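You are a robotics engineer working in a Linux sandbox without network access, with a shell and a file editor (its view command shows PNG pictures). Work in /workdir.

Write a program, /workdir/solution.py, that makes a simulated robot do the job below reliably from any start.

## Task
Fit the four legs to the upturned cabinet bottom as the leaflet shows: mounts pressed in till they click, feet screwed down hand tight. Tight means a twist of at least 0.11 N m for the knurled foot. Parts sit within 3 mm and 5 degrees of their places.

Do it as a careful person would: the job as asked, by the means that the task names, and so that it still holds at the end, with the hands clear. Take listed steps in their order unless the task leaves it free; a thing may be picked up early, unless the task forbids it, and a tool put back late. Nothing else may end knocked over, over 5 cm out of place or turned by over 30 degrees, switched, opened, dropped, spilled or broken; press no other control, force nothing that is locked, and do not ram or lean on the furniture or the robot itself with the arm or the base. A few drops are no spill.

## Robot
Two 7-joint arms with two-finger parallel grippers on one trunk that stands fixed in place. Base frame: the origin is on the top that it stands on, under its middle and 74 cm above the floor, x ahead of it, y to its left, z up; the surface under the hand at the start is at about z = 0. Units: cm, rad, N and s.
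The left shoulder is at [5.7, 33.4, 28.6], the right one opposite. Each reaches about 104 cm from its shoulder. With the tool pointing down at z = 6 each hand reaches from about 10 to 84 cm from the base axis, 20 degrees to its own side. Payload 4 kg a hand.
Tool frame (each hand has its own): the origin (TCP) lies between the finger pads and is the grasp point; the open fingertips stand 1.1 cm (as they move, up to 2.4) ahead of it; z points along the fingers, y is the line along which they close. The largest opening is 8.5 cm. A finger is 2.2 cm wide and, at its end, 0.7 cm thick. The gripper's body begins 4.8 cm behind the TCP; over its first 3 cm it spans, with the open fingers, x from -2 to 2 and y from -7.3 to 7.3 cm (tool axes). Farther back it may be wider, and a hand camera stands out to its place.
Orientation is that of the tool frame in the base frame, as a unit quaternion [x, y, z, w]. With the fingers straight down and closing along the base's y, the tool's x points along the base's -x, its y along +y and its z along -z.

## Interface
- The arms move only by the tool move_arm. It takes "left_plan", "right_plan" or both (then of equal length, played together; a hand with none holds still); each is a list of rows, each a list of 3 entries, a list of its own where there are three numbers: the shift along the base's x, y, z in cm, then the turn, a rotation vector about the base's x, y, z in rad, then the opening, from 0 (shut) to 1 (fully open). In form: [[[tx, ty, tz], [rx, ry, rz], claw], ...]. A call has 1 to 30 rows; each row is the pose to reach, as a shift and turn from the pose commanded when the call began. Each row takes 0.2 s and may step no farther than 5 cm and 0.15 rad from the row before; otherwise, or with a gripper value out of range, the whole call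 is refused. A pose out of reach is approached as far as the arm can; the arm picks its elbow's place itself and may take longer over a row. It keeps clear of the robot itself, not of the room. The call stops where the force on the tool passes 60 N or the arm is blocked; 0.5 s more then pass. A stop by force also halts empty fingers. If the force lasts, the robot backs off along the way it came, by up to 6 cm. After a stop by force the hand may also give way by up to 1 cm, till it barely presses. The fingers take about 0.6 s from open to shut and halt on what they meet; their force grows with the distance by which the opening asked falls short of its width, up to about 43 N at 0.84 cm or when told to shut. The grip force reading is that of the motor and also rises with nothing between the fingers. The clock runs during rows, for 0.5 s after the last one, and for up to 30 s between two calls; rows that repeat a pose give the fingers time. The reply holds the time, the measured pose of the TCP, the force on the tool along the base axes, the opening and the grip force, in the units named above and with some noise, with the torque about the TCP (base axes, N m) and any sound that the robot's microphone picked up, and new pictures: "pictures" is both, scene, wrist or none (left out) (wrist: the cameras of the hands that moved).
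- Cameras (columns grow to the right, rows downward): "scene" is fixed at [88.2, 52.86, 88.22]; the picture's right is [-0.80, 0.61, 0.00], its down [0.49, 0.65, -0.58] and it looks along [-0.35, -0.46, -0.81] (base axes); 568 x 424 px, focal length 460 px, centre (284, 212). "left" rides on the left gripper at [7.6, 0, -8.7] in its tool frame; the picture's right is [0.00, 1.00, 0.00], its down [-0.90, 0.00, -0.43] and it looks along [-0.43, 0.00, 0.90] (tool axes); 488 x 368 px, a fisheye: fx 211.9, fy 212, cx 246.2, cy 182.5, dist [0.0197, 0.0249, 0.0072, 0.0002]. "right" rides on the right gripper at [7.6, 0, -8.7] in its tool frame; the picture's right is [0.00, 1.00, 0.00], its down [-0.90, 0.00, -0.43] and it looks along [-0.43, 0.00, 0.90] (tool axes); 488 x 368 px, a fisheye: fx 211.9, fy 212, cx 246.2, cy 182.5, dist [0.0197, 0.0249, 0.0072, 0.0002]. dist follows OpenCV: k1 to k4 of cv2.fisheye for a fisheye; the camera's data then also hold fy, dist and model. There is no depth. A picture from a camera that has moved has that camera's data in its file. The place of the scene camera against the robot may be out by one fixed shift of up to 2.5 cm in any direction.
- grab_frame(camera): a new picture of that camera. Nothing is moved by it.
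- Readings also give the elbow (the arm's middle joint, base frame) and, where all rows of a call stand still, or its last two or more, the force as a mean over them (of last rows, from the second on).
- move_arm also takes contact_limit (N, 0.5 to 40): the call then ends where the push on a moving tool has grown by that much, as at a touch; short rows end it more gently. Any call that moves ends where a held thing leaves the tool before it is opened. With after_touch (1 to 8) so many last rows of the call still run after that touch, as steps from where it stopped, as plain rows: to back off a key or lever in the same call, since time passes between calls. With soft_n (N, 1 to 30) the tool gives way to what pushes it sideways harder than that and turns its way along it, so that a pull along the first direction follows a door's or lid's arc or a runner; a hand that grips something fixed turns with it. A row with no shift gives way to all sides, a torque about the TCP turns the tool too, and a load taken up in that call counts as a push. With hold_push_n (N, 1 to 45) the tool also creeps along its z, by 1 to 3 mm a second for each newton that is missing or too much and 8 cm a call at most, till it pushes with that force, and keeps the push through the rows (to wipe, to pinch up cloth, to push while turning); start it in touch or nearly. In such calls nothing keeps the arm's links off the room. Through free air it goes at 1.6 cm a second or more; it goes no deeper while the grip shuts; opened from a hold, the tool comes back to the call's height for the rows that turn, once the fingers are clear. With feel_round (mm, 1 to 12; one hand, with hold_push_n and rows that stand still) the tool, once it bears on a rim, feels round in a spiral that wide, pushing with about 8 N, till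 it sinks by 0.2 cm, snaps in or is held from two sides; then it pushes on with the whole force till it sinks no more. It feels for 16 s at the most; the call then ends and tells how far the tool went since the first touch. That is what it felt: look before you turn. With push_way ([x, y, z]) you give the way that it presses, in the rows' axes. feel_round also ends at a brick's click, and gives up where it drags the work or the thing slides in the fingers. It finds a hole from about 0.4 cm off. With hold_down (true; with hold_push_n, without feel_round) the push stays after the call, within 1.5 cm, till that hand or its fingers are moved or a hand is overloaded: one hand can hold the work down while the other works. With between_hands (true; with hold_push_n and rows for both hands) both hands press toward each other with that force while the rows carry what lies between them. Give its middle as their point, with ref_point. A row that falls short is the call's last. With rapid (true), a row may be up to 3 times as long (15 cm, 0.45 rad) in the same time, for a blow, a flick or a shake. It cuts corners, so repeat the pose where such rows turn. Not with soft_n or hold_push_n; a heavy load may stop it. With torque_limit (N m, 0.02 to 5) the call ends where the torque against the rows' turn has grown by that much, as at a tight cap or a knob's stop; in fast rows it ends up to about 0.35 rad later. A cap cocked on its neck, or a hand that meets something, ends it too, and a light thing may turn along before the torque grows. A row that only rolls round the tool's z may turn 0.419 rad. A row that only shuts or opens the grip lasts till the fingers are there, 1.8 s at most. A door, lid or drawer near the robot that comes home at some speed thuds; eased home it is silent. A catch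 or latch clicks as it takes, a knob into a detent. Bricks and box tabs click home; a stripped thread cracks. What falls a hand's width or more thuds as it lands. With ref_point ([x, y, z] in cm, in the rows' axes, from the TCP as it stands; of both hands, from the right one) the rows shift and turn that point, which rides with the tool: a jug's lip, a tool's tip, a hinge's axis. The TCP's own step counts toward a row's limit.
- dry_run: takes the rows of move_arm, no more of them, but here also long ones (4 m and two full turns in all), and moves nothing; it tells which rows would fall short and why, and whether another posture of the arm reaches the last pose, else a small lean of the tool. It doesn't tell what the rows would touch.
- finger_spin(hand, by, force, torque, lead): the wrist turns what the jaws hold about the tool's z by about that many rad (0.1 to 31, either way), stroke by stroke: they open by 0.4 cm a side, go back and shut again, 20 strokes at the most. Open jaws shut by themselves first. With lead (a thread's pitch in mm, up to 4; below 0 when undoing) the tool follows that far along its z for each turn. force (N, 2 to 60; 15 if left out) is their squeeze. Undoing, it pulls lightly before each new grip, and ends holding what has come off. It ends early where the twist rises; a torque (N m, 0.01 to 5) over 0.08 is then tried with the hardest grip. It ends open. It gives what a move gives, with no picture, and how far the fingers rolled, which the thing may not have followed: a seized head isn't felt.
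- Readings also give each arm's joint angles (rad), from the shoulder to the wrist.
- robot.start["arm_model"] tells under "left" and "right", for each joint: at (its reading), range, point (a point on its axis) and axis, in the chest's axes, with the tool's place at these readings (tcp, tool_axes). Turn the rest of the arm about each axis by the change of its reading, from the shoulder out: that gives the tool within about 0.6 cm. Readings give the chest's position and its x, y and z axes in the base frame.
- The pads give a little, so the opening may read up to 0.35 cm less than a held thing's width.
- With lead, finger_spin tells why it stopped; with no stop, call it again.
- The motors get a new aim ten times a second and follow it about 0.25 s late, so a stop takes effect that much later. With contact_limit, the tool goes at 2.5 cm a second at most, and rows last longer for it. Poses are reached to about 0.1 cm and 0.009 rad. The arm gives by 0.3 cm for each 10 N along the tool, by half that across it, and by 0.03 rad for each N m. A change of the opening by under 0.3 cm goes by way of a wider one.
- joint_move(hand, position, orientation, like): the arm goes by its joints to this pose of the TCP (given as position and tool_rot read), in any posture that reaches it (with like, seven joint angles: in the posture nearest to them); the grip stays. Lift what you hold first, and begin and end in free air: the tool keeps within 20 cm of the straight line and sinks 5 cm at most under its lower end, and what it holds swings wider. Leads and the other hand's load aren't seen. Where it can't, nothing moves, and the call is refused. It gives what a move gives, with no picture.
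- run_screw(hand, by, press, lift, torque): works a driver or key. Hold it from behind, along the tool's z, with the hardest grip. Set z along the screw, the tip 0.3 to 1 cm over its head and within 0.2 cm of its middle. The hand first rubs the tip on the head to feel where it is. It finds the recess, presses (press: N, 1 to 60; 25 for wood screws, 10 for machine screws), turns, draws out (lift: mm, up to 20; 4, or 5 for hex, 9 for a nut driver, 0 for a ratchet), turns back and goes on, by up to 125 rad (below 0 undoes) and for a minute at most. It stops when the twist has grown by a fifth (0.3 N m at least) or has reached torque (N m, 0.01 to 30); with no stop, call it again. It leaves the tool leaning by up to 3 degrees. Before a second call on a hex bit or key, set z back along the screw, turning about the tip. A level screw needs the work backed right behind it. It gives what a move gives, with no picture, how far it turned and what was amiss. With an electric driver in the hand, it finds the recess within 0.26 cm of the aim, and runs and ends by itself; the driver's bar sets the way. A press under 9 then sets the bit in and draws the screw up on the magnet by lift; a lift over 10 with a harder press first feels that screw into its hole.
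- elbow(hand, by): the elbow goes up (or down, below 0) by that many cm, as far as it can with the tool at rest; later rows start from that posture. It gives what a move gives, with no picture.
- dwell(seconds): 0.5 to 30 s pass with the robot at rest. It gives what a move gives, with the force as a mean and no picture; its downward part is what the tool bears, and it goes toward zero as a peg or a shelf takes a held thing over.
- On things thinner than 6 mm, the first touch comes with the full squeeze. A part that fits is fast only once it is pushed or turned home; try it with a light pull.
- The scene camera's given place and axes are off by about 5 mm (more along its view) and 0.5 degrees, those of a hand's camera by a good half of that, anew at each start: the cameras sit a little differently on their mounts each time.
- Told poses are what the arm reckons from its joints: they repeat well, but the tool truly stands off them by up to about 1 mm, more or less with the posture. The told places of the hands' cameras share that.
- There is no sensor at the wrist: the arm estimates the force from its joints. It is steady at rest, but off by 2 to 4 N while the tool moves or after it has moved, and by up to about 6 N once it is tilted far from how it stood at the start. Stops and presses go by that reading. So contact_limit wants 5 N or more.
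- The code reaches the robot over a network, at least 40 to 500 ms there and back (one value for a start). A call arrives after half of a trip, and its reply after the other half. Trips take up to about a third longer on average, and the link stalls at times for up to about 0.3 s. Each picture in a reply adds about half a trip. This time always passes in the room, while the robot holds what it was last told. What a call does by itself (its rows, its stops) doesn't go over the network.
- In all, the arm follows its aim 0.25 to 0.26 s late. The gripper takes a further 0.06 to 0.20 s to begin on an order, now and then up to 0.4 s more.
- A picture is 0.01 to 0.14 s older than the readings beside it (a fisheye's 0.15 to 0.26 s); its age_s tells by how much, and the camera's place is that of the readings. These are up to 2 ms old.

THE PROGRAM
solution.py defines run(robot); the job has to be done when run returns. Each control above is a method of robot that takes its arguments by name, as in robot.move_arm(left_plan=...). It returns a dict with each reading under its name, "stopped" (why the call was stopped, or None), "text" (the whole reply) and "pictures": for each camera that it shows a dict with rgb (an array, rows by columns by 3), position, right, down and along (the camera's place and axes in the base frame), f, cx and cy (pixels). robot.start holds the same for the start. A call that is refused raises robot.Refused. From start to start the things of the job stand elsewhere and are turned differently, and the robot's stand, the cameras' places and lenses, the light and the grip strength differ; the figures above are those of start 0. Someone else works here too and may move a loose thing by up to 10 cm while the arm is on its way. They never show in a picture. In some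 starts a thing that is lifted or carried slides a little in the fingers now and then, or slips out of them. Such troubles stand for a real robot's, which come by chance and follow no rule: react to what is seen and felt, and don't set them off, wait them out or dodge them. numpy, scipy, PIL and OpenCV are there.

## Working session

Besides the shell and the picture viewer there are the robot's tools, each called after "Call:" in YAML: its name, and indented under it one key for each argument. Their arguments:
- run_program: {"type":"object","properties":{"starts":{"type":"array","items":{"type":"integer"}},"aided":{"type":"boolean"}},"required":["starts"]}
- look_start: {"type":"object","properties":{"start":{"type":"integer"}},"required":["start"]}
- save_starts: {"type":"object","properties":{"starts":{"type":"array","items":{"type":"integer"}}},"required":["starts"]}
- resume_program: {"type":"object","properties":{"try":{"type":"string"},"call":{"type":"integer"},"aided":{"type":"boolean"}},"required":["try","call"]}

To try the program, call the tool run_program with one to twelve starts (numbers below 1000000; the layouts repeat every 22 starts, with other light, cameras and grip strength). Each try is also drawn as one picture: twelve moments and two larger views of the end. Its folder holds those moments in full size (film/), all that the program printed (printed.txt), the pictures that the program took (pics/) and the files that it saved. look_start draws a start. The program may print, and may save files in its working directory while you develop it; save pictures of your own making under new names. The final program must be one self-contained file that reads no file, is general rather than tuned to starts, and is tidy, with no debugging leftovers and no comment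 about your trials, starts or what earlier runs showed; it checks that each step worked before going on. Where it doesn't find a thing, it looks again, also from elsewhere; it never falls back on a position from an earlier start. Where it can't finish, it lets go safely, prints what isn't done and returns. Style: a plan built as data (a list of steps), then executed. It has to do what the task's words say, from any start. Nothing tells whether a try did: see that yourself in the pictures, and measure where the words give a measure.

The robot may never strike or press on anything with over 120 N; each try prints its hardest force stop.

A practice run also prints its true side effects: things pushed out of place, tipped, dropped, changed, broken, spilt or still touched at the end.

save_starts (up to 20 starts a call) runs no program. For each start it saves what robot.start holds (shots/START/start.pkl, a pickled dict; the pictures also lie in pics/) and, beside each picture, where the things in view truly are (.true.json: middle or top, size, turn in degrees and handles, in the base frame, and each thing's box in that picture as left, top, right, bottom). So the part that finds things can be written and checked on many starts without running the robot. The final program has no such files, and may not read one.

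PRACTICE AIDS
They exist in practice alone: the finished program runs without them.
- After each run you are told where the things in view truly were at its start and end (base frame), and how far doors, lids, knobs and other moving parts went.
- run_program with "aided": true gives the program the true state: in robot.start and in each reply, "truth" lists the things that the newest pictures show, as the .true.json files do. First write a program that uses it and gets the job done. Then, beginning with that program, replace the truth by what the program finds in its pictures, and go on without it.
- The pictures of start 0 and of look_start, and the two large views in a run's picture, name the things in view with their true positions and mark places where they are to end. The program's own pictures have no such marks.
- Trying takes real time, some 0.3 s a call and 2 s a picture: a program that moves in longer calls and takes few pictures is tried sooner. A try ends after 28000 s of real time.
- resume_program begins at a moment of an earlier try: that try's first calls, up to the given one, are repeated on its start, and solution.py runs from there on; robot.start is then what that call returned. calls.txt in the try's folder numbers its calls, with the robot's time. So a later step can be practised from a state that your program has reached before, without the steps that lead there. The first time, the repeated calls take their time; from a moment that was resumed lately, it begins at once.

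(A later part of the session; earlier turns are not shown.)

```bash
cd /workdir; cat > dev/sum.sh <<'EOF'
#!/bin/bash
# short digest of a batch
for d in runs/$1_*; do echo "== $d $(tail -1 $d/log.txt)"; grep -E "TROUBLE|MISSED|INPLACE False|heard: (pop|thud|crack)|LATCH|via stand|moved ([1-9]|0\.[4-9])|stopped.*(left|lost|slip|blocked|60)" $d/log.txt | cut -c1-${2:-170} | awk '{k=$3" "$4" "$5" "$6" "$7" "$8; if (k!=p) print; p=k}'; done
EOF
chmod +x dev/sum.sh; dev/sum.sh 016
```

```text
== runs/016_start100 1291.3 #476 END real 1199 cpu 27
 166.1 #104 PICK right 1 via stand mount [ 73.59 -33.24   2.22] yaw 83.8 tilt 101.7 | err [ 0.09 -0.04 -0.18] yaw -0.2 tilt -0.3
 248.3 #148      move_arm {'contact_limit': 8} [62.17, 4.22, 5.75] F [1.0, 0.3, 2.1] Mz 0.07 op 4.06 ['heard: snap', "stopped in row 11 (left hand): the force on the tool
 359.7 #215      move_arm {'contact_limit': 8} [61.87, -17.9, 12.41] F [-1.2, 0.1, -0.4] Mz 0.1 op 3.28 ["stopped in row 8 (left hand): the force on the tool changed by a
 359.7 #215   MISSED leg search False proud 1.75 None
 370.4 #222      move_arm {'contact_limit': 8} [61.95, -17.94, 12.62] F [0.0, 0.2, 0.7] Mz -0.03 op 3.28 ["stopped in row 8 (left hand): the force on the tool changed by 
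 374.7 #223      move_arm {'hold_push_n': 10, 'feel_round': 3, 'push_way': [0, 0, -1]} [61.8, -17.87, 10.74] F [-2.1, 1.1, 1.2] Mz 0.04 op 3.28 ['the left tool went since
 410.2 #244      move_arm {'contact_limit': 8} [62.24, 4.26, 10.79] F [-0.4, -0.5, 0.1] Mz 0.25 op 3.31 ["stopped in row 15 (left hand): the force on the tool changed by 
 445.8 #265      move_arm {'contact_limit': 8} [43.71, -18.19, 10.69] F [-0.1, -1.6, 2.3] Mz 0.08 op 3.28 ["stopped in row 14 (left hand): the force on the tool changed b
 482.1 #286      move_arm {'contact_limit': 8} [43.76, 4.2, 10.84] F [0.4, -1.6, -0.6] Mz 0.06 op 3.31 ["stopped in row 14 (left hand): the force on the tool changed by a
 704.8 #349      move_arm {'contact_limit': 8} [62.27, 4.25, 15.15] F [0.3, 0.3, 2.1] Mz 0.0 op 5.34 ["stopped in row 10 (left hand): the force on the tool changed by as 
 839.6 #364      move_arm {'torque_limit': 0.14} [62.27, 4.21, 13.8] F [-2.4, -0.3, 1.0] Mz 0.1 op 5.34 ['stopped in row 25 (left hand): the torque grew by the amount ask
 868.8 #370      move_arm {'torque_limit': 0.14} [62.32, 4.21, 13.81] F [-3.4, -0.7, 2.1] Mz 0.23 op 5.34 ['stopped in row 23 (left hand): the torque grew by the amount a
1122.6 #447      move_arm {'contact_limit': 8} [43.86, 4.27, 15.05] F [0.3, 0.5, 1.7] Mz 0.15 op 5.26 ["stopped in row 9 (left hand): the force on the tool changed by as 
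1254.7 #462      move_arm {'torque_limit': 0.14} [43.85, 4.24, 13.82] F [0.5, -1.0, 0.8] Mz 0.24 op 5.26 ['stopped in row 17 (left hand): the torque grew by the amount as
1279.5 #468      move_arm {'torque_limit': 0.14} [43.86, 4.26, 13.82] F [-1.4, 0.4, -0.7] Mz 0.19 op 5.26 ['stopped in row 16 (left hand): the torque grew by the amount a
== runs/016_start102  973.5 #379 END real 896 cpu 30
 279.9 #145 PICK right 3 via stand mount [ 68.94 -38.06   2.22] yaw 92.8 tilt 103.4 | err [ 0.04  0.04 -0.18] yaw 0.8 tilt -0.6
 374.6 #189      move_arm {'contact_limit': 8} [38.63, 9.18, 5.78] F [3.0, -1.3, -0.4] Mz 0.18 op 4.03 ['heard: snap', "stopped in row 10 (left hand): the force on the to
 414.3 #210      move_arm {'contact_limit': 8} [57.07, -13.09, 10.7] F [1.9, 1.5, 1.8] Mz -0.03 op 3.27 ["stopped in row 16 (left hand): the force on the tool changed by 
 454.1 #231      move_arm {'contact_limit': 8} [57.16, 9.23, 10.76] F [1.2, 0.0, 1.3] Mz -0.09 op 3.33 ["stopped in row 14 (left hand): the force on the tool changed by a
 494.9 #252      move_arm {'contact_limit': 8} [38.83, -13.27, 10.66] F [0.4, 0.1, 0.8] Mz 0.24 op 3.27 ["stopped in row 16 (left hand): the force on the tool changed by 
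 536.7 #273      move_arm {'contact_limit': 8} [38.86, 9.22, 10.77] F [1.3, -0.1, 1.0] Mz 0.14 op 3.27 ["stopped in row 14 (left hand): the force on the tool changed by a
 784.8 #344      move_arm {'contact_limit': 8} [57.27, 9.18, 15.14] F [0.8, 0.5, 1.3] Mz 0.21 op 5.28 ["stopped in row 10 (left hand): the force on the tool changed by as
 924.8 #359      move_arm {'torque_limit': 0.14} [57.18, 9.22, 13.8] F [0.7, -0.3, 1.0] Mz 0.08 op 5.31 ['stopped in row 30 (left hand): the torque grew by the amount ask
 949.7 #365      move_arm {'torque_limit': 0.14} [57.21, 9.2, 13.83] F [2.7, -1.5, 0.1] Mz 0.12 op 5.28 ['stopped in row 8 (left hand): the torque grew by the amount aske
 969.8 #376 TROUBLE the foot is no longer where it was q 0.03 v75
== runs/016_start103 1173.8 #439 END real 1148 cpu 30
 285.2 #184      move_arm {'contact_limit': 8} [62.06, -7.93, 10.84] F [-1.0, 2.0, -0.5] Mz 0.11 op 3.28 ["stopped in row 15 (left hand): the force on the tool changed by
 306.2 #198   v46 load moved 1.38 [-0. -2. -0.] op 3.28 q 0.74 leg [49.59  3.77 11.34] yaw 89.7 tilt 1.6 | err [-0.11 -0.03  0.14] yaw -0.3 tilt 0.6
 317.6 #205      move_arm {'contact_limit': 8} [62.12, 14.34, 12.4] F [-0.9, 3.6, -2.0] Mz 0.06 op 3.28 ["stopped in row 15 (left hand): the force on the tool changed by 
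 348.8 #226      move_arm {'contact_limit': 8} [43.72, -8.12, 10.95] F [-1.3, 2.4, -1.0] Mz 0.13 op 3.28 ["stopped in row 14 (left hand): the force on the tool changed by
 371.0 #240   v54 load moved 1.08 [ 1. -0. -1.] op 3.28 q 0.71 leg [50.48  5.18 11.75] yaw -1.2 tilt 1.8 | err [-0.12 -0.12  0.15] yaw -1.2 tilt 0.8
 381.6 #246      move_arm {'contact_limit': 8} [43.76, 14.23, 12.03] F [-2.3, 2.0, 0.3] Mz -0.02 op 3.28 ["stopped in row 15 (left hand): the force on the tool changed by
 598.3 #308      move_arm {'contact_limit': 8} [62.18, 14.32, 15.19] F [-1.2, 0.4, -0.3] Mz -0.16 op 5.2 ["stopped in row 10 (left hand): the force on the tool changed by
 748.6 #326      move_arm {'torque_limit': 0.14} [62.08, 14.25, 14.1] F [-0.5, 0.8, -2.2] Mz 0.04 op 5.36 ['stopped in row 11 (left hand): the torque grew by the amount a
 954.8 #377      finger_spin {'hand': 'right', 'by': 28, 'force': 5, 'torque': 0.06, 'lead': 4.0} [43.81, -8.24, 14.0] F [0.3, -0.6, -0.7] Mz 0.01 op 6.65 ['heard: pop', 
 977.8 #389 LATCH_AGAIN
1017.7 #414      move_arm {'contact_limit': 8} [43.72, 14.35, 15.32] F [-1.7, 3.8, 0.3] Mz -0.21 op 5.36 ["stopped in row 9 (left hand): the force on the tool changed by 
1162.7 #431      move_arm {'torque_limit': 0.14} [43.61, 14.21, 14.02] F [-0.7, 1.2, -1.4] Mz 0.05 op 5.41 ['stopped in row 25 (left hand): the torque grew by the amount 
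== runs/016_start104  333.8 #194 END real 370 cpu 26
 156.3 #90   v24 load moved 0.46 [ 1.  1. -1.] op 4.0 q 0.91 mount [50.11  1.34 12.18] yaw -90.8 tilt 1.5 | err [-0.09 -0.06 -0.12] yaw 0.2 tilt -0.5
 311.7 #173 TROUBLE there is no way to bring the leg to its station q 0.79 v39
 330.0 #187 TROUBLE the left hand has no clear way q 0.67 v40
== runs/016_start105 1321.9 #489 END real 1251 cpu 31
 159.8 #98   MISSED mount search False proud 0.91 None
 315.1 #191      move_arm {'contact_limit': 8} [56.85, -12.93, 12.8] F [-0.9, 0.2, 1.1] Mz 0.2 op 3.31 ["stopped in row 7 (left hand): the force on the tool changed by as
 315.1 #191   MISSED leg search False proud 1.91 None
 325.6 #198      move_arm {'contact_limit': 8} [56.82, -12.98, 12.86] F [-1.4, -1.3, 1.5] Mz 0.09 op 3.31 ["stopped in row 7 (left hand): the force on the tool changed by
 332.8 #199      move_arm {'hold_push_n': 10, 'feel_round': 3, 'push_way': [0, 0, -1]} [56.85, -12.87, 10.87] F [-1.6, -0.2, 2.1] Mz -0.01 op 3.31 ['the left tool went si
 367.2 #220      move_arm {'contact_limit': 8} [57.05, 9.35, 10.85] F [-1.4, -2.8, 2.5] Mz 0.1 op 3.29 ["stopped in row 14 (left hand): the force on the tool changed by a
 402.3 #241      move_arm {'contact_limit': 8} [38.73, -13.08, 10.86] F [-0.1, -0.9, 1.1] Mz 0.03 op 3.29 ["stopped in row 15 (left hand): the force on the tool changed b
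 438.3 #262      move_arm {'contact_limit': 8} [38.73, 9.35, 10.81] F [-1.1, -0.7, 2.5] Mz 0.14 op 3.29 ["stopped in row 14 (left hand): the force on the tool changed by 
 672.8 #324      finger_spin {'hand': 'right', 'by': 28, 'force': 5, 'torque': 0.06, 'lead': 4.0} [56.99, -13.03, 13.62] F [-0.4, 0.9, 0.3] Mz -0.02 op 5.24 ['heard: pop'
 684.4 #328 LATCH_AGAIN
 724.1 #352      move_arm {'contact_limit': 8} [57.04, 9.38, 15.14] F [-0.2, -1.4, 2.9] Mz 0.18 op 5.33 ["stopped in row 10 (left hand): the force on the tool changed by 
 859.1 #367      move_arm {'torque_limit': 0.14} [57.16, 9.24, 13.71] F [-0.5, -0.1, 0.4] Mz 0.36 op 5.4 ['stopped in row 17 (left hand): the torque grew by the amount as
1129.3 #449      move_arm {'contact_limit': 8} [38.78, 9.26, 15.23] F [-0.4, 1.1, 1.4] Mz 0.35 op 5.24 ["stopped in row 9 (left hand): the force on the tool changed by as
1261.8 #464      move_arm {'torque_limit': 0.14} [38.72, 9.21, 13.93] F [-0.2, -0.7, 0.8] Mz 0.45 op 5.4 ['stopped in row 22 (left hand): the torque grew by the amount as
1273.7 #468      move_arm {'torque_limit': 0.14} [38.73, 9.21, 13.94] F [-0.1, -0.7, 0.2] Mz 0.43 op 5.35 ['stopped in row 18 (left hand): the torque grew by the amount a
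1280.4 #472      move_arm {'torque_limit': 0.14} [38.73, 9.21, 13.95] F [-1.0, -1.4, -0.3] Mz 0.36 op 5.35 ['stopped in row 6 (left hand): the torque grew by the amount a
1301.0 #477      move_arm {'torque_limit': 0.14} [38.74, 9.23, 13.96] F [-0.1, -0.1, 1.0] Mz 0.38 op 5.35 ['stopped in row 21 (left hand): the torque grew by the amount a
1309.7 #481      move_arm {'torque_limit': 0.14} [38.71, 9.24, 13.97] F [0.2, -0.2, 1.1] Mz 0.48 op 5.35 ['stopped in row 14 (left hand): the torque grew by the amount as
== runs/016_start106  817.3 #522 END real 846 cpu 105
 284.0 #182      move_arm {'contact_limit': 8} [57.03, -13.17, 12.63] F [1.1, 0.2, -0.1] Mz 0.06 op 3.26 ["stopped in row 8 (left hand): the force on the tool changed by 
 284.0 #182   MISSED leg search False proud 1.75 None
 295.7 #189      move_arm {'contact_limit': 8} [56.95, -13.12, 10.87] F [0.5, -1.3, 1.5] Mz 0.06 op 3.26 ["stopped in row 16 (left hand): the force on the tool changed by
 327.3 #210      move_arm {'contact_limit': 8} [57.32, 9.25, 13.03] F [0.7, 0.2, 2.0] Mz -0.07 op 3.26 ["stopped in row 6 (left hand): the force on the tool changed by as
 327.3 #210   MISSED leg search False proud 2.12 None
 337.2 #217      move_arm {'contact_limit': 8} [57.21, 9.29, 12.67] F [0.1, -0.1, 1.1] Mz -0.08 op 3.26 ["stopped in row 8 (left hand): the force on the tool changed by a
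 340.8 #218      move_arm {'hold_push_n': 10, 'feel_round': 3, 'push_way': [0, 0, -1]} [57.24, 9.28, 10.9] F [0.3, -0.2, 2.7] Mz -0.04 op 3.26 ['the left tool went since 
 372.6 #239      move_arm {'contact_limit': 8} [38.9, -13.08, 10.89] F [0.6, 0.7, 2.4] Mz -0.04 op 3.26 ["stopped in row 14 (left hand): the force on the tool changed by 
 377.5 #243 TROUBLE there is no way to take hold of a leg q 0.85 v54
== runs/016_start107 1502.3 #589 END real 1415 cpu 57
 182.5 #109 TROUBLE there is no way to bring the mount to its station q 0.91 v29
 326.0 #191      move_arm {'contact_limit': 8} [62.18, 14.16, 5.8] F [-0.4, -0.8, 3.3] Mz 0.18 op 4.03 ['heard: snap', "stopped in row 11 (left hand): the force on the to
 437.1 #255      move_arm {'contact_limit': 8} [62.19, -7.93, 12.42] F [0.3, -1.0, 2.0] Mz 0.03 op 3.28 ["stopped in row 8 (left hand): the force on the tool changed by a
 437.1 #255   MISSED leg search False proud 1.74 None
 449.1 #262      move_arm {'contact_limit': 8} [62.15, -7.96, 10.66] F [-0.8, -1.6, 2.6] Mz 0.23 op 3.28 ["stopped in row 15 (left hand): the force on the tool changed by
 483.7 #283      move_arm {'contact_limit': 8} [62.23, 14.3, 10.73] F [-0.6, -0.5, 3.6] Mz -0.1 op 3.28 ["stopped in row 15 (left hand): the force on the tool changed by 
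 515.8 #304      move_arm {'contact_limit': 8} [43.45, -7.9, 12.9] F [0.6, -1.0, 3.1] Mz 0.14 op 3.28 ["stopped in row 5 (left hand): the force on the tool changed by as 
 515.8 #304   MISSED leg search False proud 2.50 None
 523.6 #309      move_arm {'contact_limit': 8} [43.59, -7.88, 12.84] F [0.2, -1.0, 3.2] Mz -0.05 op 3.28 ["stopped in row 5 (left hand): the force on the tool changed by 
 534.0 #310      move_arm {'hold_push_n': 10, 'feel_round': 3, 'push_way': [0, 0, -1]} [43.58, -7.79, 10.74] F [-0.4, -1.8, 3.6] Mz 0.15 op 3.28 ['the left tool went sinc
 569.5 #331      move_arm {'contact_limit': 8} [43.82, 14.27, 10.7] F [0.4, -1.9, 2.2] Mz 0.05 op 3.31 ["stopped in row 13 (left hand): the force on the tool changed by a
 795.0 #396      move_arm {'contact_limit': 8} [62.21, 14.17, 15.02] F [0.4, -0.7, 2.2] Mz 0.04 op 5.24 ["stopped in row 10 (left hand): the force on the tool changed by 
 944.4 #413      move_arm {'torque_limit': 0.14} [62.23, 14.21, 13.84] F [0.2, -1.7, 2.3] Mz 0.16 op 5.27 ['stopped in row 29 (left hand): the torque grew by the amount a
 951.3 #417      move_arm {'torque_limit': 0.14} [62.23, 14.21, 13.86] F [-0.3, -2.2, 2.4] Mz 0.19 op 5.33 ['stopped in row 8 (left hand): the torque grew by the amount a
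 957.6 #421      move_arm {'torque_limit': 0.14} [62.24, 14.21, 13.88] F [0.3, -2.2, 2.0] Mz 0.18 op 5.33 ['stopped in row 5 (left hand): the torque grew by the amount as
 969.5 #424      finger_spin {'hand': 'left', 'by': 28, 'force': 5, 'torque': 0.06, 'lead': 4.0} [62.25, 14.17, 13.88] F [-0.1, -1.5, 0.9] Mz 0.0 op 5.33 ['heard: pop', '
 974.3 #426      move_arm {'torque_limit': 0.14} [62.25, 14.17, 13.88] F [0.1, -1.7, 0.7] Mz 0.12 op 5.33 ['stopped in row 9 (left hand): the torque grew by the amount as
 981.2 #430      move_arm {'torque_limit': 0.14} [62.26, 14.18, 13.89] F [-0.6, -2.1, 0.4] Mz 0.23 op 5.33 ['stopped in row 9 (left hand): the torque grew by the amount a
 990.2 #434      move_arm {'torque_limit': 0.14} [62.28, 14.18, 13.91] F [-0.4, -1.9, 0.7] Mz 0.26 op 5.36 ['stopped in row 10 (left hand): the torque grew by the amount 
 993.0 #436 LATCH_AGAIN
1231.7 #507 PICK left 3 via stand foot [34.51 29.83  1.82] yaw -91.5 tilt 58.6 | err [-0.09 -0.07 -0.08] yaw -0.0 tilt -1.4
1311.4 #549      move_arm {'contact_limit': 8} [43.78, 14.28, 15.27] F [0.4, -2.9, 2.8] Mz -0.05 op 5.33 ["stopped in row 9 (left hand): the force on the tool changed by 
1446.7 #564      move_arm {'torque_limit': 0.14} [43.75, 14.14, 13.8] F [0.6, -1.9, 2.0] Mz 0.16 op 5.4 ['stopped in row 23 (left hand): the torque grew by the amount ask
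1457.0 #568      move_arm {'torque_limit': 0.14} [43.77, 14.18, 13.81] F [0.2, -3.0, 1.3] Mz 0.17 op 5.4 ['stopped in row 18 (left hand): the torque grew by the amount as
1463.3 #572      move_arm {'torque_limit': 0.14} [43.77, 14.19, 13.83] F [0.3, -3.3, 1.0] Mz 0.09 op 5.4 ['stopped in row 6 (left hand): the torque grew by the amount ask
1481.3 #577      move_arm {'torque_limit': 0.14} [43.77, 14.19, 13.87] F [0.7, -1.6, 2.5] Mz 0.13 op 5.4 ['stopped in row 9 (left hand): the torque grew by the amount ask
1490.5 #581      move_arm {'torque_limit': 0.14} [43.79, 14.19, 13.89] F [0.6, -1.9, 2.3] Mz 0.21 op 5.4 ['stopped in row 18 (left hand): the torque grew by the amount as
== runs/016_start108 1486.3 #632 END real 1470 cpu 68
 170.3 #109 TROUBLE there is no way to bring the mount to its station q 0.86 v29
 302.5 #191      move_arm {'contact_limit': 8} [62.27, 14.19, 5.73] F [-1.4, 0.7, 0.1] Mz -0.16 op 4.04 ['heard: snap', "stopped in row 10 (left hand): the force on the t
 395.0 #248 TROUBLE there is no way to bring the leg to its station q 0.68 v60
 585.0 #367      move_arm {'contact_limit': 8} [62.21, 14.33, 12.49] F [1.8, 0.4, 1.6] Mz -0.04 op 3.28 ["stopped in row 7 (left hand): the force on the tool changed by a
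 585.0 #367   MISSED leg search False proud 1.96 None
 596.6 #374      move_arm {'contact_limit': 8} [62.13, 14.34, 10.65] F [1.3, -0.3, 1.0] Mz 0.04 op 3.28 ["stopped in row 15 (left hand): the force on the tool changed by 
 628.5 #395      move_arm {'contact_limit': 8} [43.84, -8.15, 10.77] F [0.9, 0.4, 0.3] Mz -0.04 op 3.31 ["stopped in row 15 (left hand): the force on the tool changed by 
 662.4 #416      move_arm {'contact_limit': 8} [43.69, 14.22, 10.81] F [1.9, -0.5, 0.7] Mz -0.12 op 3.31 ["stopped in row 13 (left hand): the force on the tool changed by
 885.9 #478      finger_spin {'hand': 'right', 'by': 28, 'force': 5, 'torque': 0.06, 'lead': 4.0} [62.13, -8.22, 13.97] F [0.2, 0.5, 2.1] Mz -0.16 op 5.36 ['heard: pop', 
 925.6 #495 LATCH_AGAIN
 960.6 #518      move_arm {'contact_limit': 8} [62.22, 14.35, 15.09] F [0.9, 0.6, 0.9] Mz -0.1 op 5.2 ["stopped in row 10 (left hand): the force on the tool changed by as
1095.7 #533      move_arm {'torque_limit': 0.14} [62.23, 14.25, 13.74] F [2.0, 0.0, 0.9] Mz 0.15 op 5.36 ['stopped in row 30 (left hand): the torque grew by the amount as
1104.8 #537      move_arm {'torque_limit': 0.14} [62.25, 14.24, 13.76] F [0.7, 0.3, 0.8] Mz 0.07 op 5.36 ['stopped in row 15 (left hand): the torque grew by the amount as
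1326.4 #607      move_arm {'contact_limit': 8} [43.84, 14.16, 15.16] F [1.1, -0.9, 1.7] Mz 0.0 op 5.36 ["stopped in row 9 (left hand): the force on the tool changed by as
1475.2 #624      move_arm {'torque_limit': 0.14} [43.78, 14.23, 13.68] F [0.9, -1.1, 0.4] Mz 0.05 op 5.4 ['stopped in row 29 (left hand): the torque grew by the amount as
== runs/016_start109 1254.0 #465 END real 1205 cpu 35
 359.0 #216      move_arm {'contact_limit': 8} [57.24, 9.32, 10.77] F [-1.2, 0.3, 1.1] Mz 0.01 op 3.28 ["stopped in row 15 (left hand): the force on the tool changed by a
 393.6 #237      move_arm {'contact_limit': 8} [38.78, -13.25, 10.86] F [-1.3, -0.5, 1.0] Mz 0.07 op 3.33 ["stopped in row 15 (left hand): the force on the tool changed b
 429.4 #258      move_arm {'contact_limit': 8} [38.68, 9.25, 10.74] F [-0.1, -0.1, -1.0] Mz 0.08 op 3.33 ["stopped in row 14 (left hand): the force on the tool changed by
 681.9 #338      move_arm {'contact_limit': 8} [57.09, 9.16, 15.12] F [-0.8, -2.1, -0.7] Mz 0.12 op 5.29 ["stopped in row 10 (left hand): the force on the tool changed by
 820.7 #354      move_arm {'torque_limit': 0.14} [57.17, 9.11, 13.86] F [-1.6, -0.3, -0.7] Mz 0.2 op 5.32 ['stopped in row 14 (left hand): the torque grew by the amount a
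1053.7 #421      move_arm {'contact_limit': 8} [38.82, 9.08, 15.06] F [-1.0, -0.8, -0.8] Mz 0.0 op 5.24 ["stopped in row 9 (left hand): the force on the tool changed by a
1187.7 #436      move_arm {'torque_limit': 0.14} [38.75, 9.18, 13.78] F [-0.5, 0.2, -1.5] Mz 0.18 op 5.29 ['stopped in row 18 (left hand): the torque grew by the amount a
1193.8 #440      move_arm {'torque_limit': 0.14} [38.76, 9.18, 13.79] F [-0.7, -0.3, -0.8] Mz 0.2 op 5.29 ['stopped in row 4 (left hand): the torque grew by the amount as
1205.5 #444      move_arm {'torque_limit': 0.14} [38.78, 9.18, 13.79] F [-0.1, 0.0, -0.1] Mz 0.27 op 5.29 ['stopped in row 27 (left hand): the torque grew by the amount a
1227.6 #449      move_arm {'torque_limit': 0.14} [38.8, 9.19, 13.78] F [0.8, -1.1, -2.5] Mz 0.15 op 5.29 ['stopped in row 25 (left hand): the torque grew by the amount as
1235.7 #453      move_arm {'torque_limit': 0.14} [38.81, 9.2, 13.8] F [-1.0, 0.5, -1.5] Mz 0.18 op 5.29 ['stopped in row 10 (left hand): the torque grew by the amount ask
1242.2 #457      move_arm {'torque_limit': 0.14} [38.82, 9.21, 13.81] F [-1.0, 1.6, -0.6] Mz 0.14 op 5.32 ['stopped in row 5 (left hand): the torque grew by the amount as
== runs/016_start110 1425.4 #492 END real 1344 cpu 33
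 349.0 #185      move_arm {'contact_limit': 8} [62.09, -7.88, 10.82] F [0.5, -0.6, 1.6] Mz 0.05 op 3.28 ["stopped in row 15 (left hand): the force on the tool changed by 
 387.3 #206      move_arm {'contact_limit': 8} [62.21, 14.36, 10.83] F [1.3, -0.1, -1.8] Mz 0.11 op 3.28 ["stopped in row 15 (left hand): the force on the tool changed by
 425.1 #227      move_arm {'contact_limit': 8} [43.9, -8.05, 10.81] F [0.9, -0.8, -0.3] Mz 0.17 op 3.32 ["stopped in row 16 (left hand): the force on the tool changed by 
 465.1 #248      move_arm {'contact_limit': 8} [43.77, 14.29, 11.21] F [0.4, 1.2, 1.0] Mz 0.1 op 3.28 ["stopped in row 14 (left hand): the force on the tool changed by as
 706.7 #310      finger_spin {'hand': 'right', 'by': 28, 'force': 5, 'torque': 0.06, 'lead': 4.0} [62.18, -8.16, 13.68] F [1.9, 0.4, -0.3] Mz 0.14 op 5.28 ['heard: pop', 
 715.6 #314 LATCH_AGAIN
 760.2 #339      move_arm {'contact_limit': 8} [62.13, 14.44, 15.26] F [1.1, -0.5, 0.8] Mz 0.15 op 5.24 ["stopped in row 10 (left hand): the force on the tool changed by 
 896.4 #354      move_arm {'torque_limit': 0.14} [62.18, 14.2, 13.76] F [1.1, 0.2, -0.6] Mz 0.3 op 5.36 ['stopped in row 23 (left hand): the torque grew by the amount ask
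 905.4 #358      move_arm {'torque_limit': 0.14} [62.17, 14.22, 13.77] F [1.6, -1.0, -1.3] Mz 0.34 op 5.36 ['stopped in row 10 (left hand): the torque grew by the amount 
 913.6 #362      move_arm {'torque_limit': 0.14} [62.17, 14.24, 13.8] F [0.9, 0.4, 0.3] Mz 0.3 op 5.36 ['stopped in row 8 (left hand): the torque grew by the amount asked
 935.8 #367      move_arm {'torque_limit': 0.14} [62.18, 14.25, 13.83] F [2.1, -1.0, -0.4] Mz 0.35 op 5.36 ['stopped in row 22 (left hand): the torque grew by the amount 
1150.3 #418      finger_spin {'hand': 'right', 'by': 28, 'force': 5, 'torque': 0.06, 'lead': 4.0} [43.73, -8.17, 13.68] F [1.9, -1.0, -1.2] Mz 0.02 op 6.56 ['heard: pop',
1240.2 #458      move_arm {'contact_limit': 8} [43.72, 14.33, 15.19] F [0.1, -0.1, 0.9] Mz 0.13 op 5.2 ["stopped in row 10 (left hand): the force on the tool changed by a
1374.6 #471      move_arm {'torque_limit': 0.14} [43.64, 14.18, 13.8] F [0.4, 1.3, 0.1] Mz 0.13 op 5.36 ['stopped in row 21 (left hand): the torque grew by the amount ask
1382.1 #475      move_arm {'torque_limit': 0.14} [43.65, 14.18, 13.82] F [-0.9, -0.8, 0.6] Mz 0.19 op 5.36 ['stopped in row 8 (left hand): the torque grew by the amount a
1389.5 #479      move_arm {'torque_limit': 0.14} [43.67, 14.2, 13.83] F [1.4, -0.9, 1.1] Mz 0.22 op 5.32 ['stopped in row 7 (left hand): the torque grew by the amount ask
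1412.0 #484      move_arm {'torque_limit': 0.14} [43.67, 14.22, 13.85] F [-0.2, -2.2, 0.4] Mz 0.18 op 5.32 ['stopped in row 25 (left hand): the torque grew by the amount 
== runs/016_start112  767.4 #506 END real 766 cpu 78
 230.4 #153   v38 load moved 0.45 [ 1. -1. -0.] op 4.03 q 0.86 mount [49.8  -1.9  12.21] yaw 89.8 tilt 1.3 | err [-0.1  -0.   -0.09] yaw -0.2 tilt 0.3
 268.3 #176   v42 load moved 2.46 [ 12. -14.   8.] op 3.29 q 0.61 leg [49.73  1.59 10.76] yaw 96.0 tilt 18.7 | err [-1.17  1.29 -0.34] yaw 6.0 tilt 18.7
 270.8 #178   v43 load moved 1.60 [-12.  14.  -7.] op 3.29 q 0.21 leg [57.55 -8.64 11.01] yaw 90.0 tilt 0.5 | err [ 0.05  0.16 -0.09] yaw 0.0 tilt 0.5
 309.5 #202      move_arm {'contact_limit': 8} [62.19, 9.25, 10.82] F [1.7, 0.4, 0.1] Mz 0.02 op 3.29 ["stopped in row 15 (left hand): the force on the tool changed by as
 342.5 #223      move_arm {'contact_limit': 8} [43.77, -13.15, 10.84] F [1.8, -0.8, -1.0] Mz 0.08 op 3.29 ["stopped in row 16 (left hand): the force on the tool changed b
 347.4 #227 TROUBLE there is no way to take hold of a leg q 0.84 v52
== runs/016_start113 1115.7 #425 END real 1074 cpu 33
 167.3 #99   MISSED mount search False proud 1.02 None
 187.7 #112 PICK right 1 via stand mount [ 71.68 -27.12   2.1 ] yaw 107.4 tilt 37.5 | err [-0.02 -0.12 -0.1 ] yaw 0.4 tilt 0.5
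 268.6 #156      move_arm {'contact_limit': 8} [62.11, 9.24, 5.75] F [0.3, -0.2, 1.1] Mz 0.04 op 4.03 ['heard: snap', "stopped in row 10 (left hand): the force on the too
 384.8 #221   MISSED leg search False proud 2.18 None
 447.2 #252      move_arm {'contact_limit': 8} [62.27, 9.31, 10.85] F [0.6, -0.3, 0.7] Mz -0.06 op 3.28 ["stopped in row 15 (left hand): the force on the tool changed by 
 481.7 #272      move_arm {'contact_limit': 8} [43.84, -13.19, 10.78] F [-0.6, -0.3, 1.3] Mz 0.08 op 3.28 ["stopped in row 15 (left hand): the force on the tool changed b
 518.1 #292      move_arm {'contact_limit': 8} [43.87, 9.27, 10.77] F [0.9, -0.4, 1.6] Mz -0.08 op 3.28 ["stopped in row 14 (left hand): the force on the tool changed by 
 711.1 #333      move_arm {'torque_limit': 0.14} [62.27, -13.29, 13.89] F [0.2, -1.2, -0.8] Mz 0.37 op 5.25 ['heard: pop', 'stopped in row 16 (right hand): the torque gre
 714.2 #335 LATCH_AGAIN
 755.7 #360      move_arm {'contact_limit': 8} [62.2, 9.24, 15.16] F [0.8, -0.8, 1.4] Mz 0.09 op 5.25 ["stopped in row 10 (left hand): the force on the tool changed by as
 907.8 #378      move_arm {'torque_limit': 0.14} [62.11, 9.13, 13.94] F [0.3, -0.5, 0.6] Mz 0.19 op 5.35 ['stopped in row 9 (left hand): the torque grew by the amount ask
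 947.3 #401      move_arm {'contact_limit': 8} [43.83, -13.18, 15.12] F [0.1, 0.3, 0.0] Mz -0.01 op 5.27 ["stopped in row 11 (left hand): the force on the tool changed by
1115.7 #424 TROUBLE there is no way to take hold of a foot q 0.90 v82
```

```bash
cd /workdir && ls && wc -l src/* dev/hook.py && cat src/1_geometry.py src/2_things.py
```

```text
__pycache__
dev
mk.sh
pics
runs
shots
solution.py
src
start0
truths.txt
v
  160 src/1_geometry.py
  139 src/2_things.py
  152 src/3_views.py
  179 src/4_parts.py
  124 src/5_hand.py
  156 src/6_bench.py
  422 src/7_job.py
   78 dev/hook.py
 1410 total
import functools
import itertools
import math
import re
from dataclasses import dataclass

import cv2
import numpy as np
from scipy import ndimage
from scipy.linalg import block_diag
from scipy.optimize import least_squares
from scipy.spatial.transform import Rotation

# ---------------------------------------------------------------- geometry (cm, rad; poses are 4 x 4)

UP = np.array([0.0, 0.0, 1.0])
DOWN = np.diag([-1.0, 1.0, -1.0])


def rot(vector):
    return Rotation.from_rotvec(vector).as_matrix()


def rot_z(angle):
    return rot([0, 0, angle])


def rotvec(matrix):
    return Rotation.from_matrix(matrix).as_rotvec()


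def pose(position=(0, 0, 0), axes=None):
    result = np.eye(4)
    result[:3, 3] = position
    if axes is not None:
        result[:3, :3] = axes
    return result


def apply(frame, points):
    return np.asarray(points, float) @ frame[:3, :3].T + frame[:3, 3]


def shifted(frame, by):
    return pose(frame[:3, 3] + by, frame[:3, :3])


def nudged(frame, step):
    """The frame shifted by step[:3] and turned by step[3:], both in its own axes."""
    return frame @ pose(step[:3], rot(step[3:6]))


def backed(tool, by):
    return tool @ pose(-by * UP)


def rolled(frame, angle):
    return frame @ pose(axes=rot_z(angle))


def unit(vectors):
    return vectors / (np.linalg.norm(vectors, axis=-1, keepdims=True) + 1e-12)


def angle_between(a, b):
    return math.acos(np.clip(unit(a) @ unit(b), -1, 1))


def heading(frame):
    return math.atan2(frame[1, 0], frame[0, 0])


def tilt(frame):
    return angle_between(frame[:3, 2], UP)


def distance(a, b):
    return float(np.linalg.norm(a[:3, 3] - b[:3, 3]))


def matched(frame, like):
    """The frame turned about its own z so that its x lies as near as it can to that of the other."""
    x = like[:3, 0] @ frame[:3, :3]
    return rolled(frame, math.atan2(x[1], x[0]))


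def wrap(angle, period=2 * math.pi):
    return (angle + period / 2) % period - period / 2


def circle(radius, corners=32):
    angles = np.arange(corners) * 2 * math.pi / corners
    return radius * np.stack([np.cos(angles), np.sin(angles)], 1)


def rectangle(length, width, x=0.0, y=0.0):
    return np.array([[1, 1], [-1, 1], [-1, -1], [1, -1]]) * [length / 2, width / 2] + [x, y]


def lifted(flat, z):
    flat = np.asarray(flat, float)
    return np.concatenate([flat, np.full(flat.shape[:-1] + (1,), float(z))], -1)


def along_outline(polygon, spacing):
    """Evenly spread points on a counter-clockwise polygon, and the outward normal at each."""
    sides = np.roll(polygon, -1, 0) - polygon
    ends = np.cumsum(np.linalg.norm(sides, axis=1))
    count = 4 * math.ceil(ends[-1] / spacing / 4)
    way = (np.arange(count) + 0.5) * ends[-1] / count
    side = np.searchsorted(ends, way)
    direction = unit(sides[side])
    points = polygon[side] + sides[side] - direction * (ends[side] - way)[:, None]
    return points, direction[:, ::-1] * [1, -1]


class Prism:
    """A convex counter-clockwise polygon, drawn out from one height to another."""

    def __init__(self, polygon, bottom, top):
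        self.polygon, self.bottom, self.top = np.asarray(polygon, float), bottom, top
        walls = unit(np.roll(self.polygon, -1, 0) - self.polygon)[:, ::-1] * [1, -1]
        self.normals = np.vstack([lifted(walls, 0), UP, -UP])
        self.offsets = np.append((walls * self.polygon).sum(1), [top, -bottom])
        self.corners = np.vstack([lifted(self.polygon, bottom), lifted(self.polygon, top)])

    def gap(self, points):
        """How far the points lie outside (below 0: inside)."""
        return (points @ self.normals.T - self.offsets).max(-1)

    def crossed(self, eye, rays):
        slope = rays @ self.normals.T
        reach = (self.offsets - self.normals @ eye) / np.where(np.abs(slope) < 1e-9, 1e-9, slope)
        return np.where(slope < -1e-9, reach, 0).max(1) < np.where(slope < -1e-9, np.inf, reach).min(1)

    def skin(self, spacing):
        ring = np.vstack([along_outline(self.polygon, spacing)[0], self.polygon[::1 + len(self.polygon) // 9]])
        levels = np.linspace(self.bottom, self.top, math.ceil((self.top - self.bottom) / spacing) + 1)
        core = (ring + self.polygon.mean(0)) / 2
        return np.vstack([lifted(ring, z) for z in levels] + [lifted(core, self.bottom), lifted(core, self.top)])

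    def edges(self, spacing):
        """Rows of: a point on an edge, the edge's direction, the normals of its two faces."""
        rows = []
        for z, cap in ((self.bottom, -UP), (self.top, UP)):
            points, normals = along_outline(self.polygon, spacing)
            for point, normal in zip(lifted(points, z), lifted(normals, 0)):
                rows.append([point, np.cross(UP, normal), normal, cap])
        count = max(1, round((self.top - self.bottom) / spacing))
        walls = self.normals[:-2]
        for z in self.bottom + (np.arange(count) + 0.5) * (self.top - self.bottom) / count:
            for point, before, after in zip(lifted(self.polygon, z), np.roll(walls, 1, 0), walls):
                rows.append([point, UP, before, after])
        return np.array(rows)


def box(x0, x1, y0, y1, z0, z1):
    return Prism(rectangle(abs(x1 - x0), abs(y1 - y0), (x0 + x1) / 2, (y0 + y1) / 2), z0, z1)


# ---------------------------------------------------------------- the things and the hand

BOARD_TOP, PANEL_TOP = 0.9, 2.7
PANEL_OUTLINE = rectangle(27.0, 34.4)
LEAFLET_BASE = rectangle(19.3, 42.0)
STATIONS = [(9.2, -11.2), (9.2, 11.2), (-9.2, -11.2), (-9.2, 11.2)]
PEG_SPAN = 3.2
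PANEL_HOLES = np.array([[x, y + side * PEG_SPAN, 0] for x, y in STATIONS for side in (-1, 1)])

# The job board round the panel's middle: bench, board and holders; and room kept for the tray beside it.
BOARD = ([box(-80, 80, -100, 100, -20, 0), box(-16.5, 17.5, -44, 44, 0, BOARD_TOP)]
         + [Prism(rectangle(3.8, 3.8, x, y), 0, 3.7) for x, y in ((-12.5, -34.5), (-12.5, -25), (-8, 24), (-8, 33.5))]
         + [Prism(rectangle(8.8, 2.4, x, y), 0, 2.3) for x in (-2.1, 9.7) for y in (-34.5, -25)]
         + [Prism(rectangle(4.8, 4.8, x, y), 0, 2.3) for x in (2, 10.3) for y in (24, 33.5)]
         + [box(-60, 6, -90, -47, 0, 5.2), box(-55, 3, -90, -49.5, 0, 11), box(-55, 3, -90, -52, 0, 15.5)])
LEAFLET = Prism([(10.5, 0), (-3.5, 27.5), (-10, 0)], -21.5, 21.5)
LEAFLET_AXES = pose(axes=rot([math.pi / 2, 0, 0]))


def mirrored(quarter):
    """The polygon whose first quadrant has these corners."""
    half = np.vstack([quarter, np.array(quarter)[::-1] * [-1, 1]])
    return np.vstack([half, -half])


@dataclass(eq=False)
class Kind:
    """A kind of part, in its own axes: z up as fitted, origin at its middle."""
    name: str
    prisms: list        # its solid
    marks: list         # outlines on its top face, +1 if brighter outside and -1 if brighter inside
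    darkness: float     # how far brightness helps colour in telling it from the wood
    symmetry: int       # how many turns about z leave it the same (0: all)
    rests: tuple        # the leans about x at which it comes to rest
    width: float        # between the pads
    holds: tuple        # heights on its axis at which the pads may take it, the best first
    flats: range        # directions about z, in degrees, from which the pads may take it
    seat: float         # height of its middle, when put in, above the middle of what takes it
    entry: float        # how deep it goes in

    def __post_init__(self):
        top = max(prism.top for prism in self.prisms)
        self.corners = np.vstack([prism.corners for prism in self.prisms])
        self.edges = np.vstack([prism.edges(0.3) for prism in self.prisms])
        self.skin = np.vstack([prism.skin(1.0) for prism in self.prisms])
        rows = []
        for polygon, sign in self.marks:
            points, normals = along_outline(polygon, 0.3)
            rows += [[point, np.cross(UP, normal), sign * normal] for point, normal in zip(lifted(points, top), lifted(normals, 0))]
        self.mark_edges = np.array(rows)

    def silhouette(self, eye):
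        """Rows of point, direction and outward normal on the outline as seen from the eye."""
        sight = self.edges[:, 0] - eye
        rim = (self.edges[:, 2] * sight).sum(1) * (self.edges[:, 3] * sight).sum(1) < 0
        edges, sight = self.edges[rim], sight[rim]
        outward = unit(np.cross(edges[:, 1], sight))
        outward *= np.sign((outward * (edges[:, 2] + edges[:, 3])).sum(1))[:, None]
        free = np.abs((unit(sight) * edges[:, 1]).sum(1)) < 0.95
        for prism in self.prisms:
            free &= ~prism.crossed(eye, sight + 0.02 * outward) & ~prism.crossed(eye, sight + 0.15 * outward)
        return np.stack([edges[:, 0], edges[:, 1], outward], 1)[free]

    def height(self, axes):
        """How high its middle lies over what it rests on, when it is turned so."""
        return -(self.corners @ axes[2]).min()

    def seen_marks(self, eye):
        return self.mark_edges[unit(eye - self.mark_edges[:, 0])[:, 2] > 0.3]

    def turns(self):
        count = self.symmetry or 12
        return [pose(axes=rot_z(2 * math.pi * k / count)) for k in range(count)]


MOUNT = Kind('mount',
             [Prism(circle(2.0), -0.3, 1.95), Prism(mirrored([(4.27, 0.74), (3.98, 1.22), (1.12, 2.48)]), -0.74, -0.3),
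              Prism(circle(0.4, 8) + [PEG_SPAN, 0], -1.95, -0.74), Prism(circle(0.4, 8) - [PEG_SPAN, 0], -1.95, -0.74)],
             marks=[(rectangle(2.35, 2.35), 1)], darkness=0.4, symmetry=2, rests=(0, 0.52, 1.79, math.pi),
             width=4.0, holds=(1.1, 1.35, 1.6, 2.0), flats=range(0, 360, 15), seat=0.75, entry=1.2)
LEG = Kind('leg', [Prism(circle(1.69), -1.95, 4.25), Prism(rectangle(2.2, 2.2), -4.22, -1.95)],
           marks=[(circle(1.22), 1)], darkness=0.0, symmetry=4, rests=(0, math.pi / 2, math.pi),
           width=3.3, holds=(2.0, 0.5, -1.0), flats=range(15, 360, 30), seat=3.95, entry=2.25)
FOOT = Kind('foot', [Prism(circle(2.7), 0.78, 1.87), Prism(circle(2.1), 1.87, 2.0), Prism(circle(1.1, 16), -1.9, 0.78)],
            marks=[(circle(2.11), -1), (circle(1.59), 1)], darkness=0.4, symmetry=0, rests=(0, 1.05, math.pi),
            width=5.3, holds=(1.3, 1.7), flats=range(0, 360, 15), seat=5.25, entry=1.0)
KINDS = (MOUNT, LEG, FOOT)
THREAD_PITCH, THREAD_LENGTH = 0.4, 1.6

FULL_OPENING = 8.5


def fingertip_lead(width):
    """How far the fingertips stand ahead of the TCP at this opening."""
    return math.sqrt(5.715 ** 2 - (width / 2 - 0.55) ** 2) - 3.255


def gripper_solids(width):
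    half, tip = width / 2, fingertip_lead(width)
    solids = [box(-2, 2, -3.8, 3.8, -9, -4.8)]
    for side in (-1, 1):
        solids += [box(-1.1, 1.1, side * half, side * (half + 0.75), tip - 1.8, tip),
                   box(-1.1, 1.1, side * half, side * (half + 1.5), tip - 3.8, tip - 1.8),
                   box(-1.95, 1.95, side * (half - 0.3), side * (half + 3.0), tip - 6.5, tip - 3.6),
                   box(-1.95, 1.95, side * min(half - 0.3, 1.6), side * max(half + 3.0, 6.4), -9, tip - 5.5)]
    return solids


@functools.lru_cache(maxsize=None)
def hand_points(width):
    """Points all over the fingers, the gripper, its camera and the wrist, in the tool's axes."""
    bulky = [Prism(circle(4.4, 12), -14, -7.5), Prism(circle(5.2, 12), -36, -14), box(3, 10.5, -3, 3, -14.5, -7)]
    return np.vstack([solid.skin(0.9) for solid in gripper_solids(width)] + [solid.skin(1.8) for solid in bulky])


def grip_at(kind, axes, height, depth=1.0):
    """The tool's pose that brings the pads to this height on a part's axis, with the fingertips depth past it."""
    return pose(height * UP - (fingertip_lead(kind.width) - depth) * axes[:, 2], axes)


@functools.lru_cache(maxsize=None)
def grips(kind):
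    """The ways to hold a part: the tool's pose in the part's axes, its pitch off the part's axis, and a cost."""
    result = []
    fingers = hand_points(round(kind.width + 0.6, 1))
    fingers = fingers[np.linalg.norm(fingers, axis=1) < 9]
    for pitch in np.radians([0, 8, 16, 24, 35, 45, 55, 65, 75, 85, 95, 102, 110, 120, 135, 150, 165, 180]):
        for turn, sign in itertools.product(np.radians(kind.flats), (1, -1) if 0 < pitch < math.pi else (1,)):
            axes = rot_z(turn) @ DOWN @ rot([0, sign * pitch, 0])
            cost = pitch + (0.15 * abs(math.cos(turn)) if kind is MOUNT else 0)
            for rank, height in enumerate(kind.holds):
                for depth in (1.0, 0.5):
                    grip = grip_at(kind, axes, height, depth)
                    if min(prism.gap(apply(grip, fingers)).min() for prism in kind.prisms) > 0.2:
                        result.append((grip, pitch, cost + 0.2 * rank + 1.0 - depth))
                        break
    return result
```

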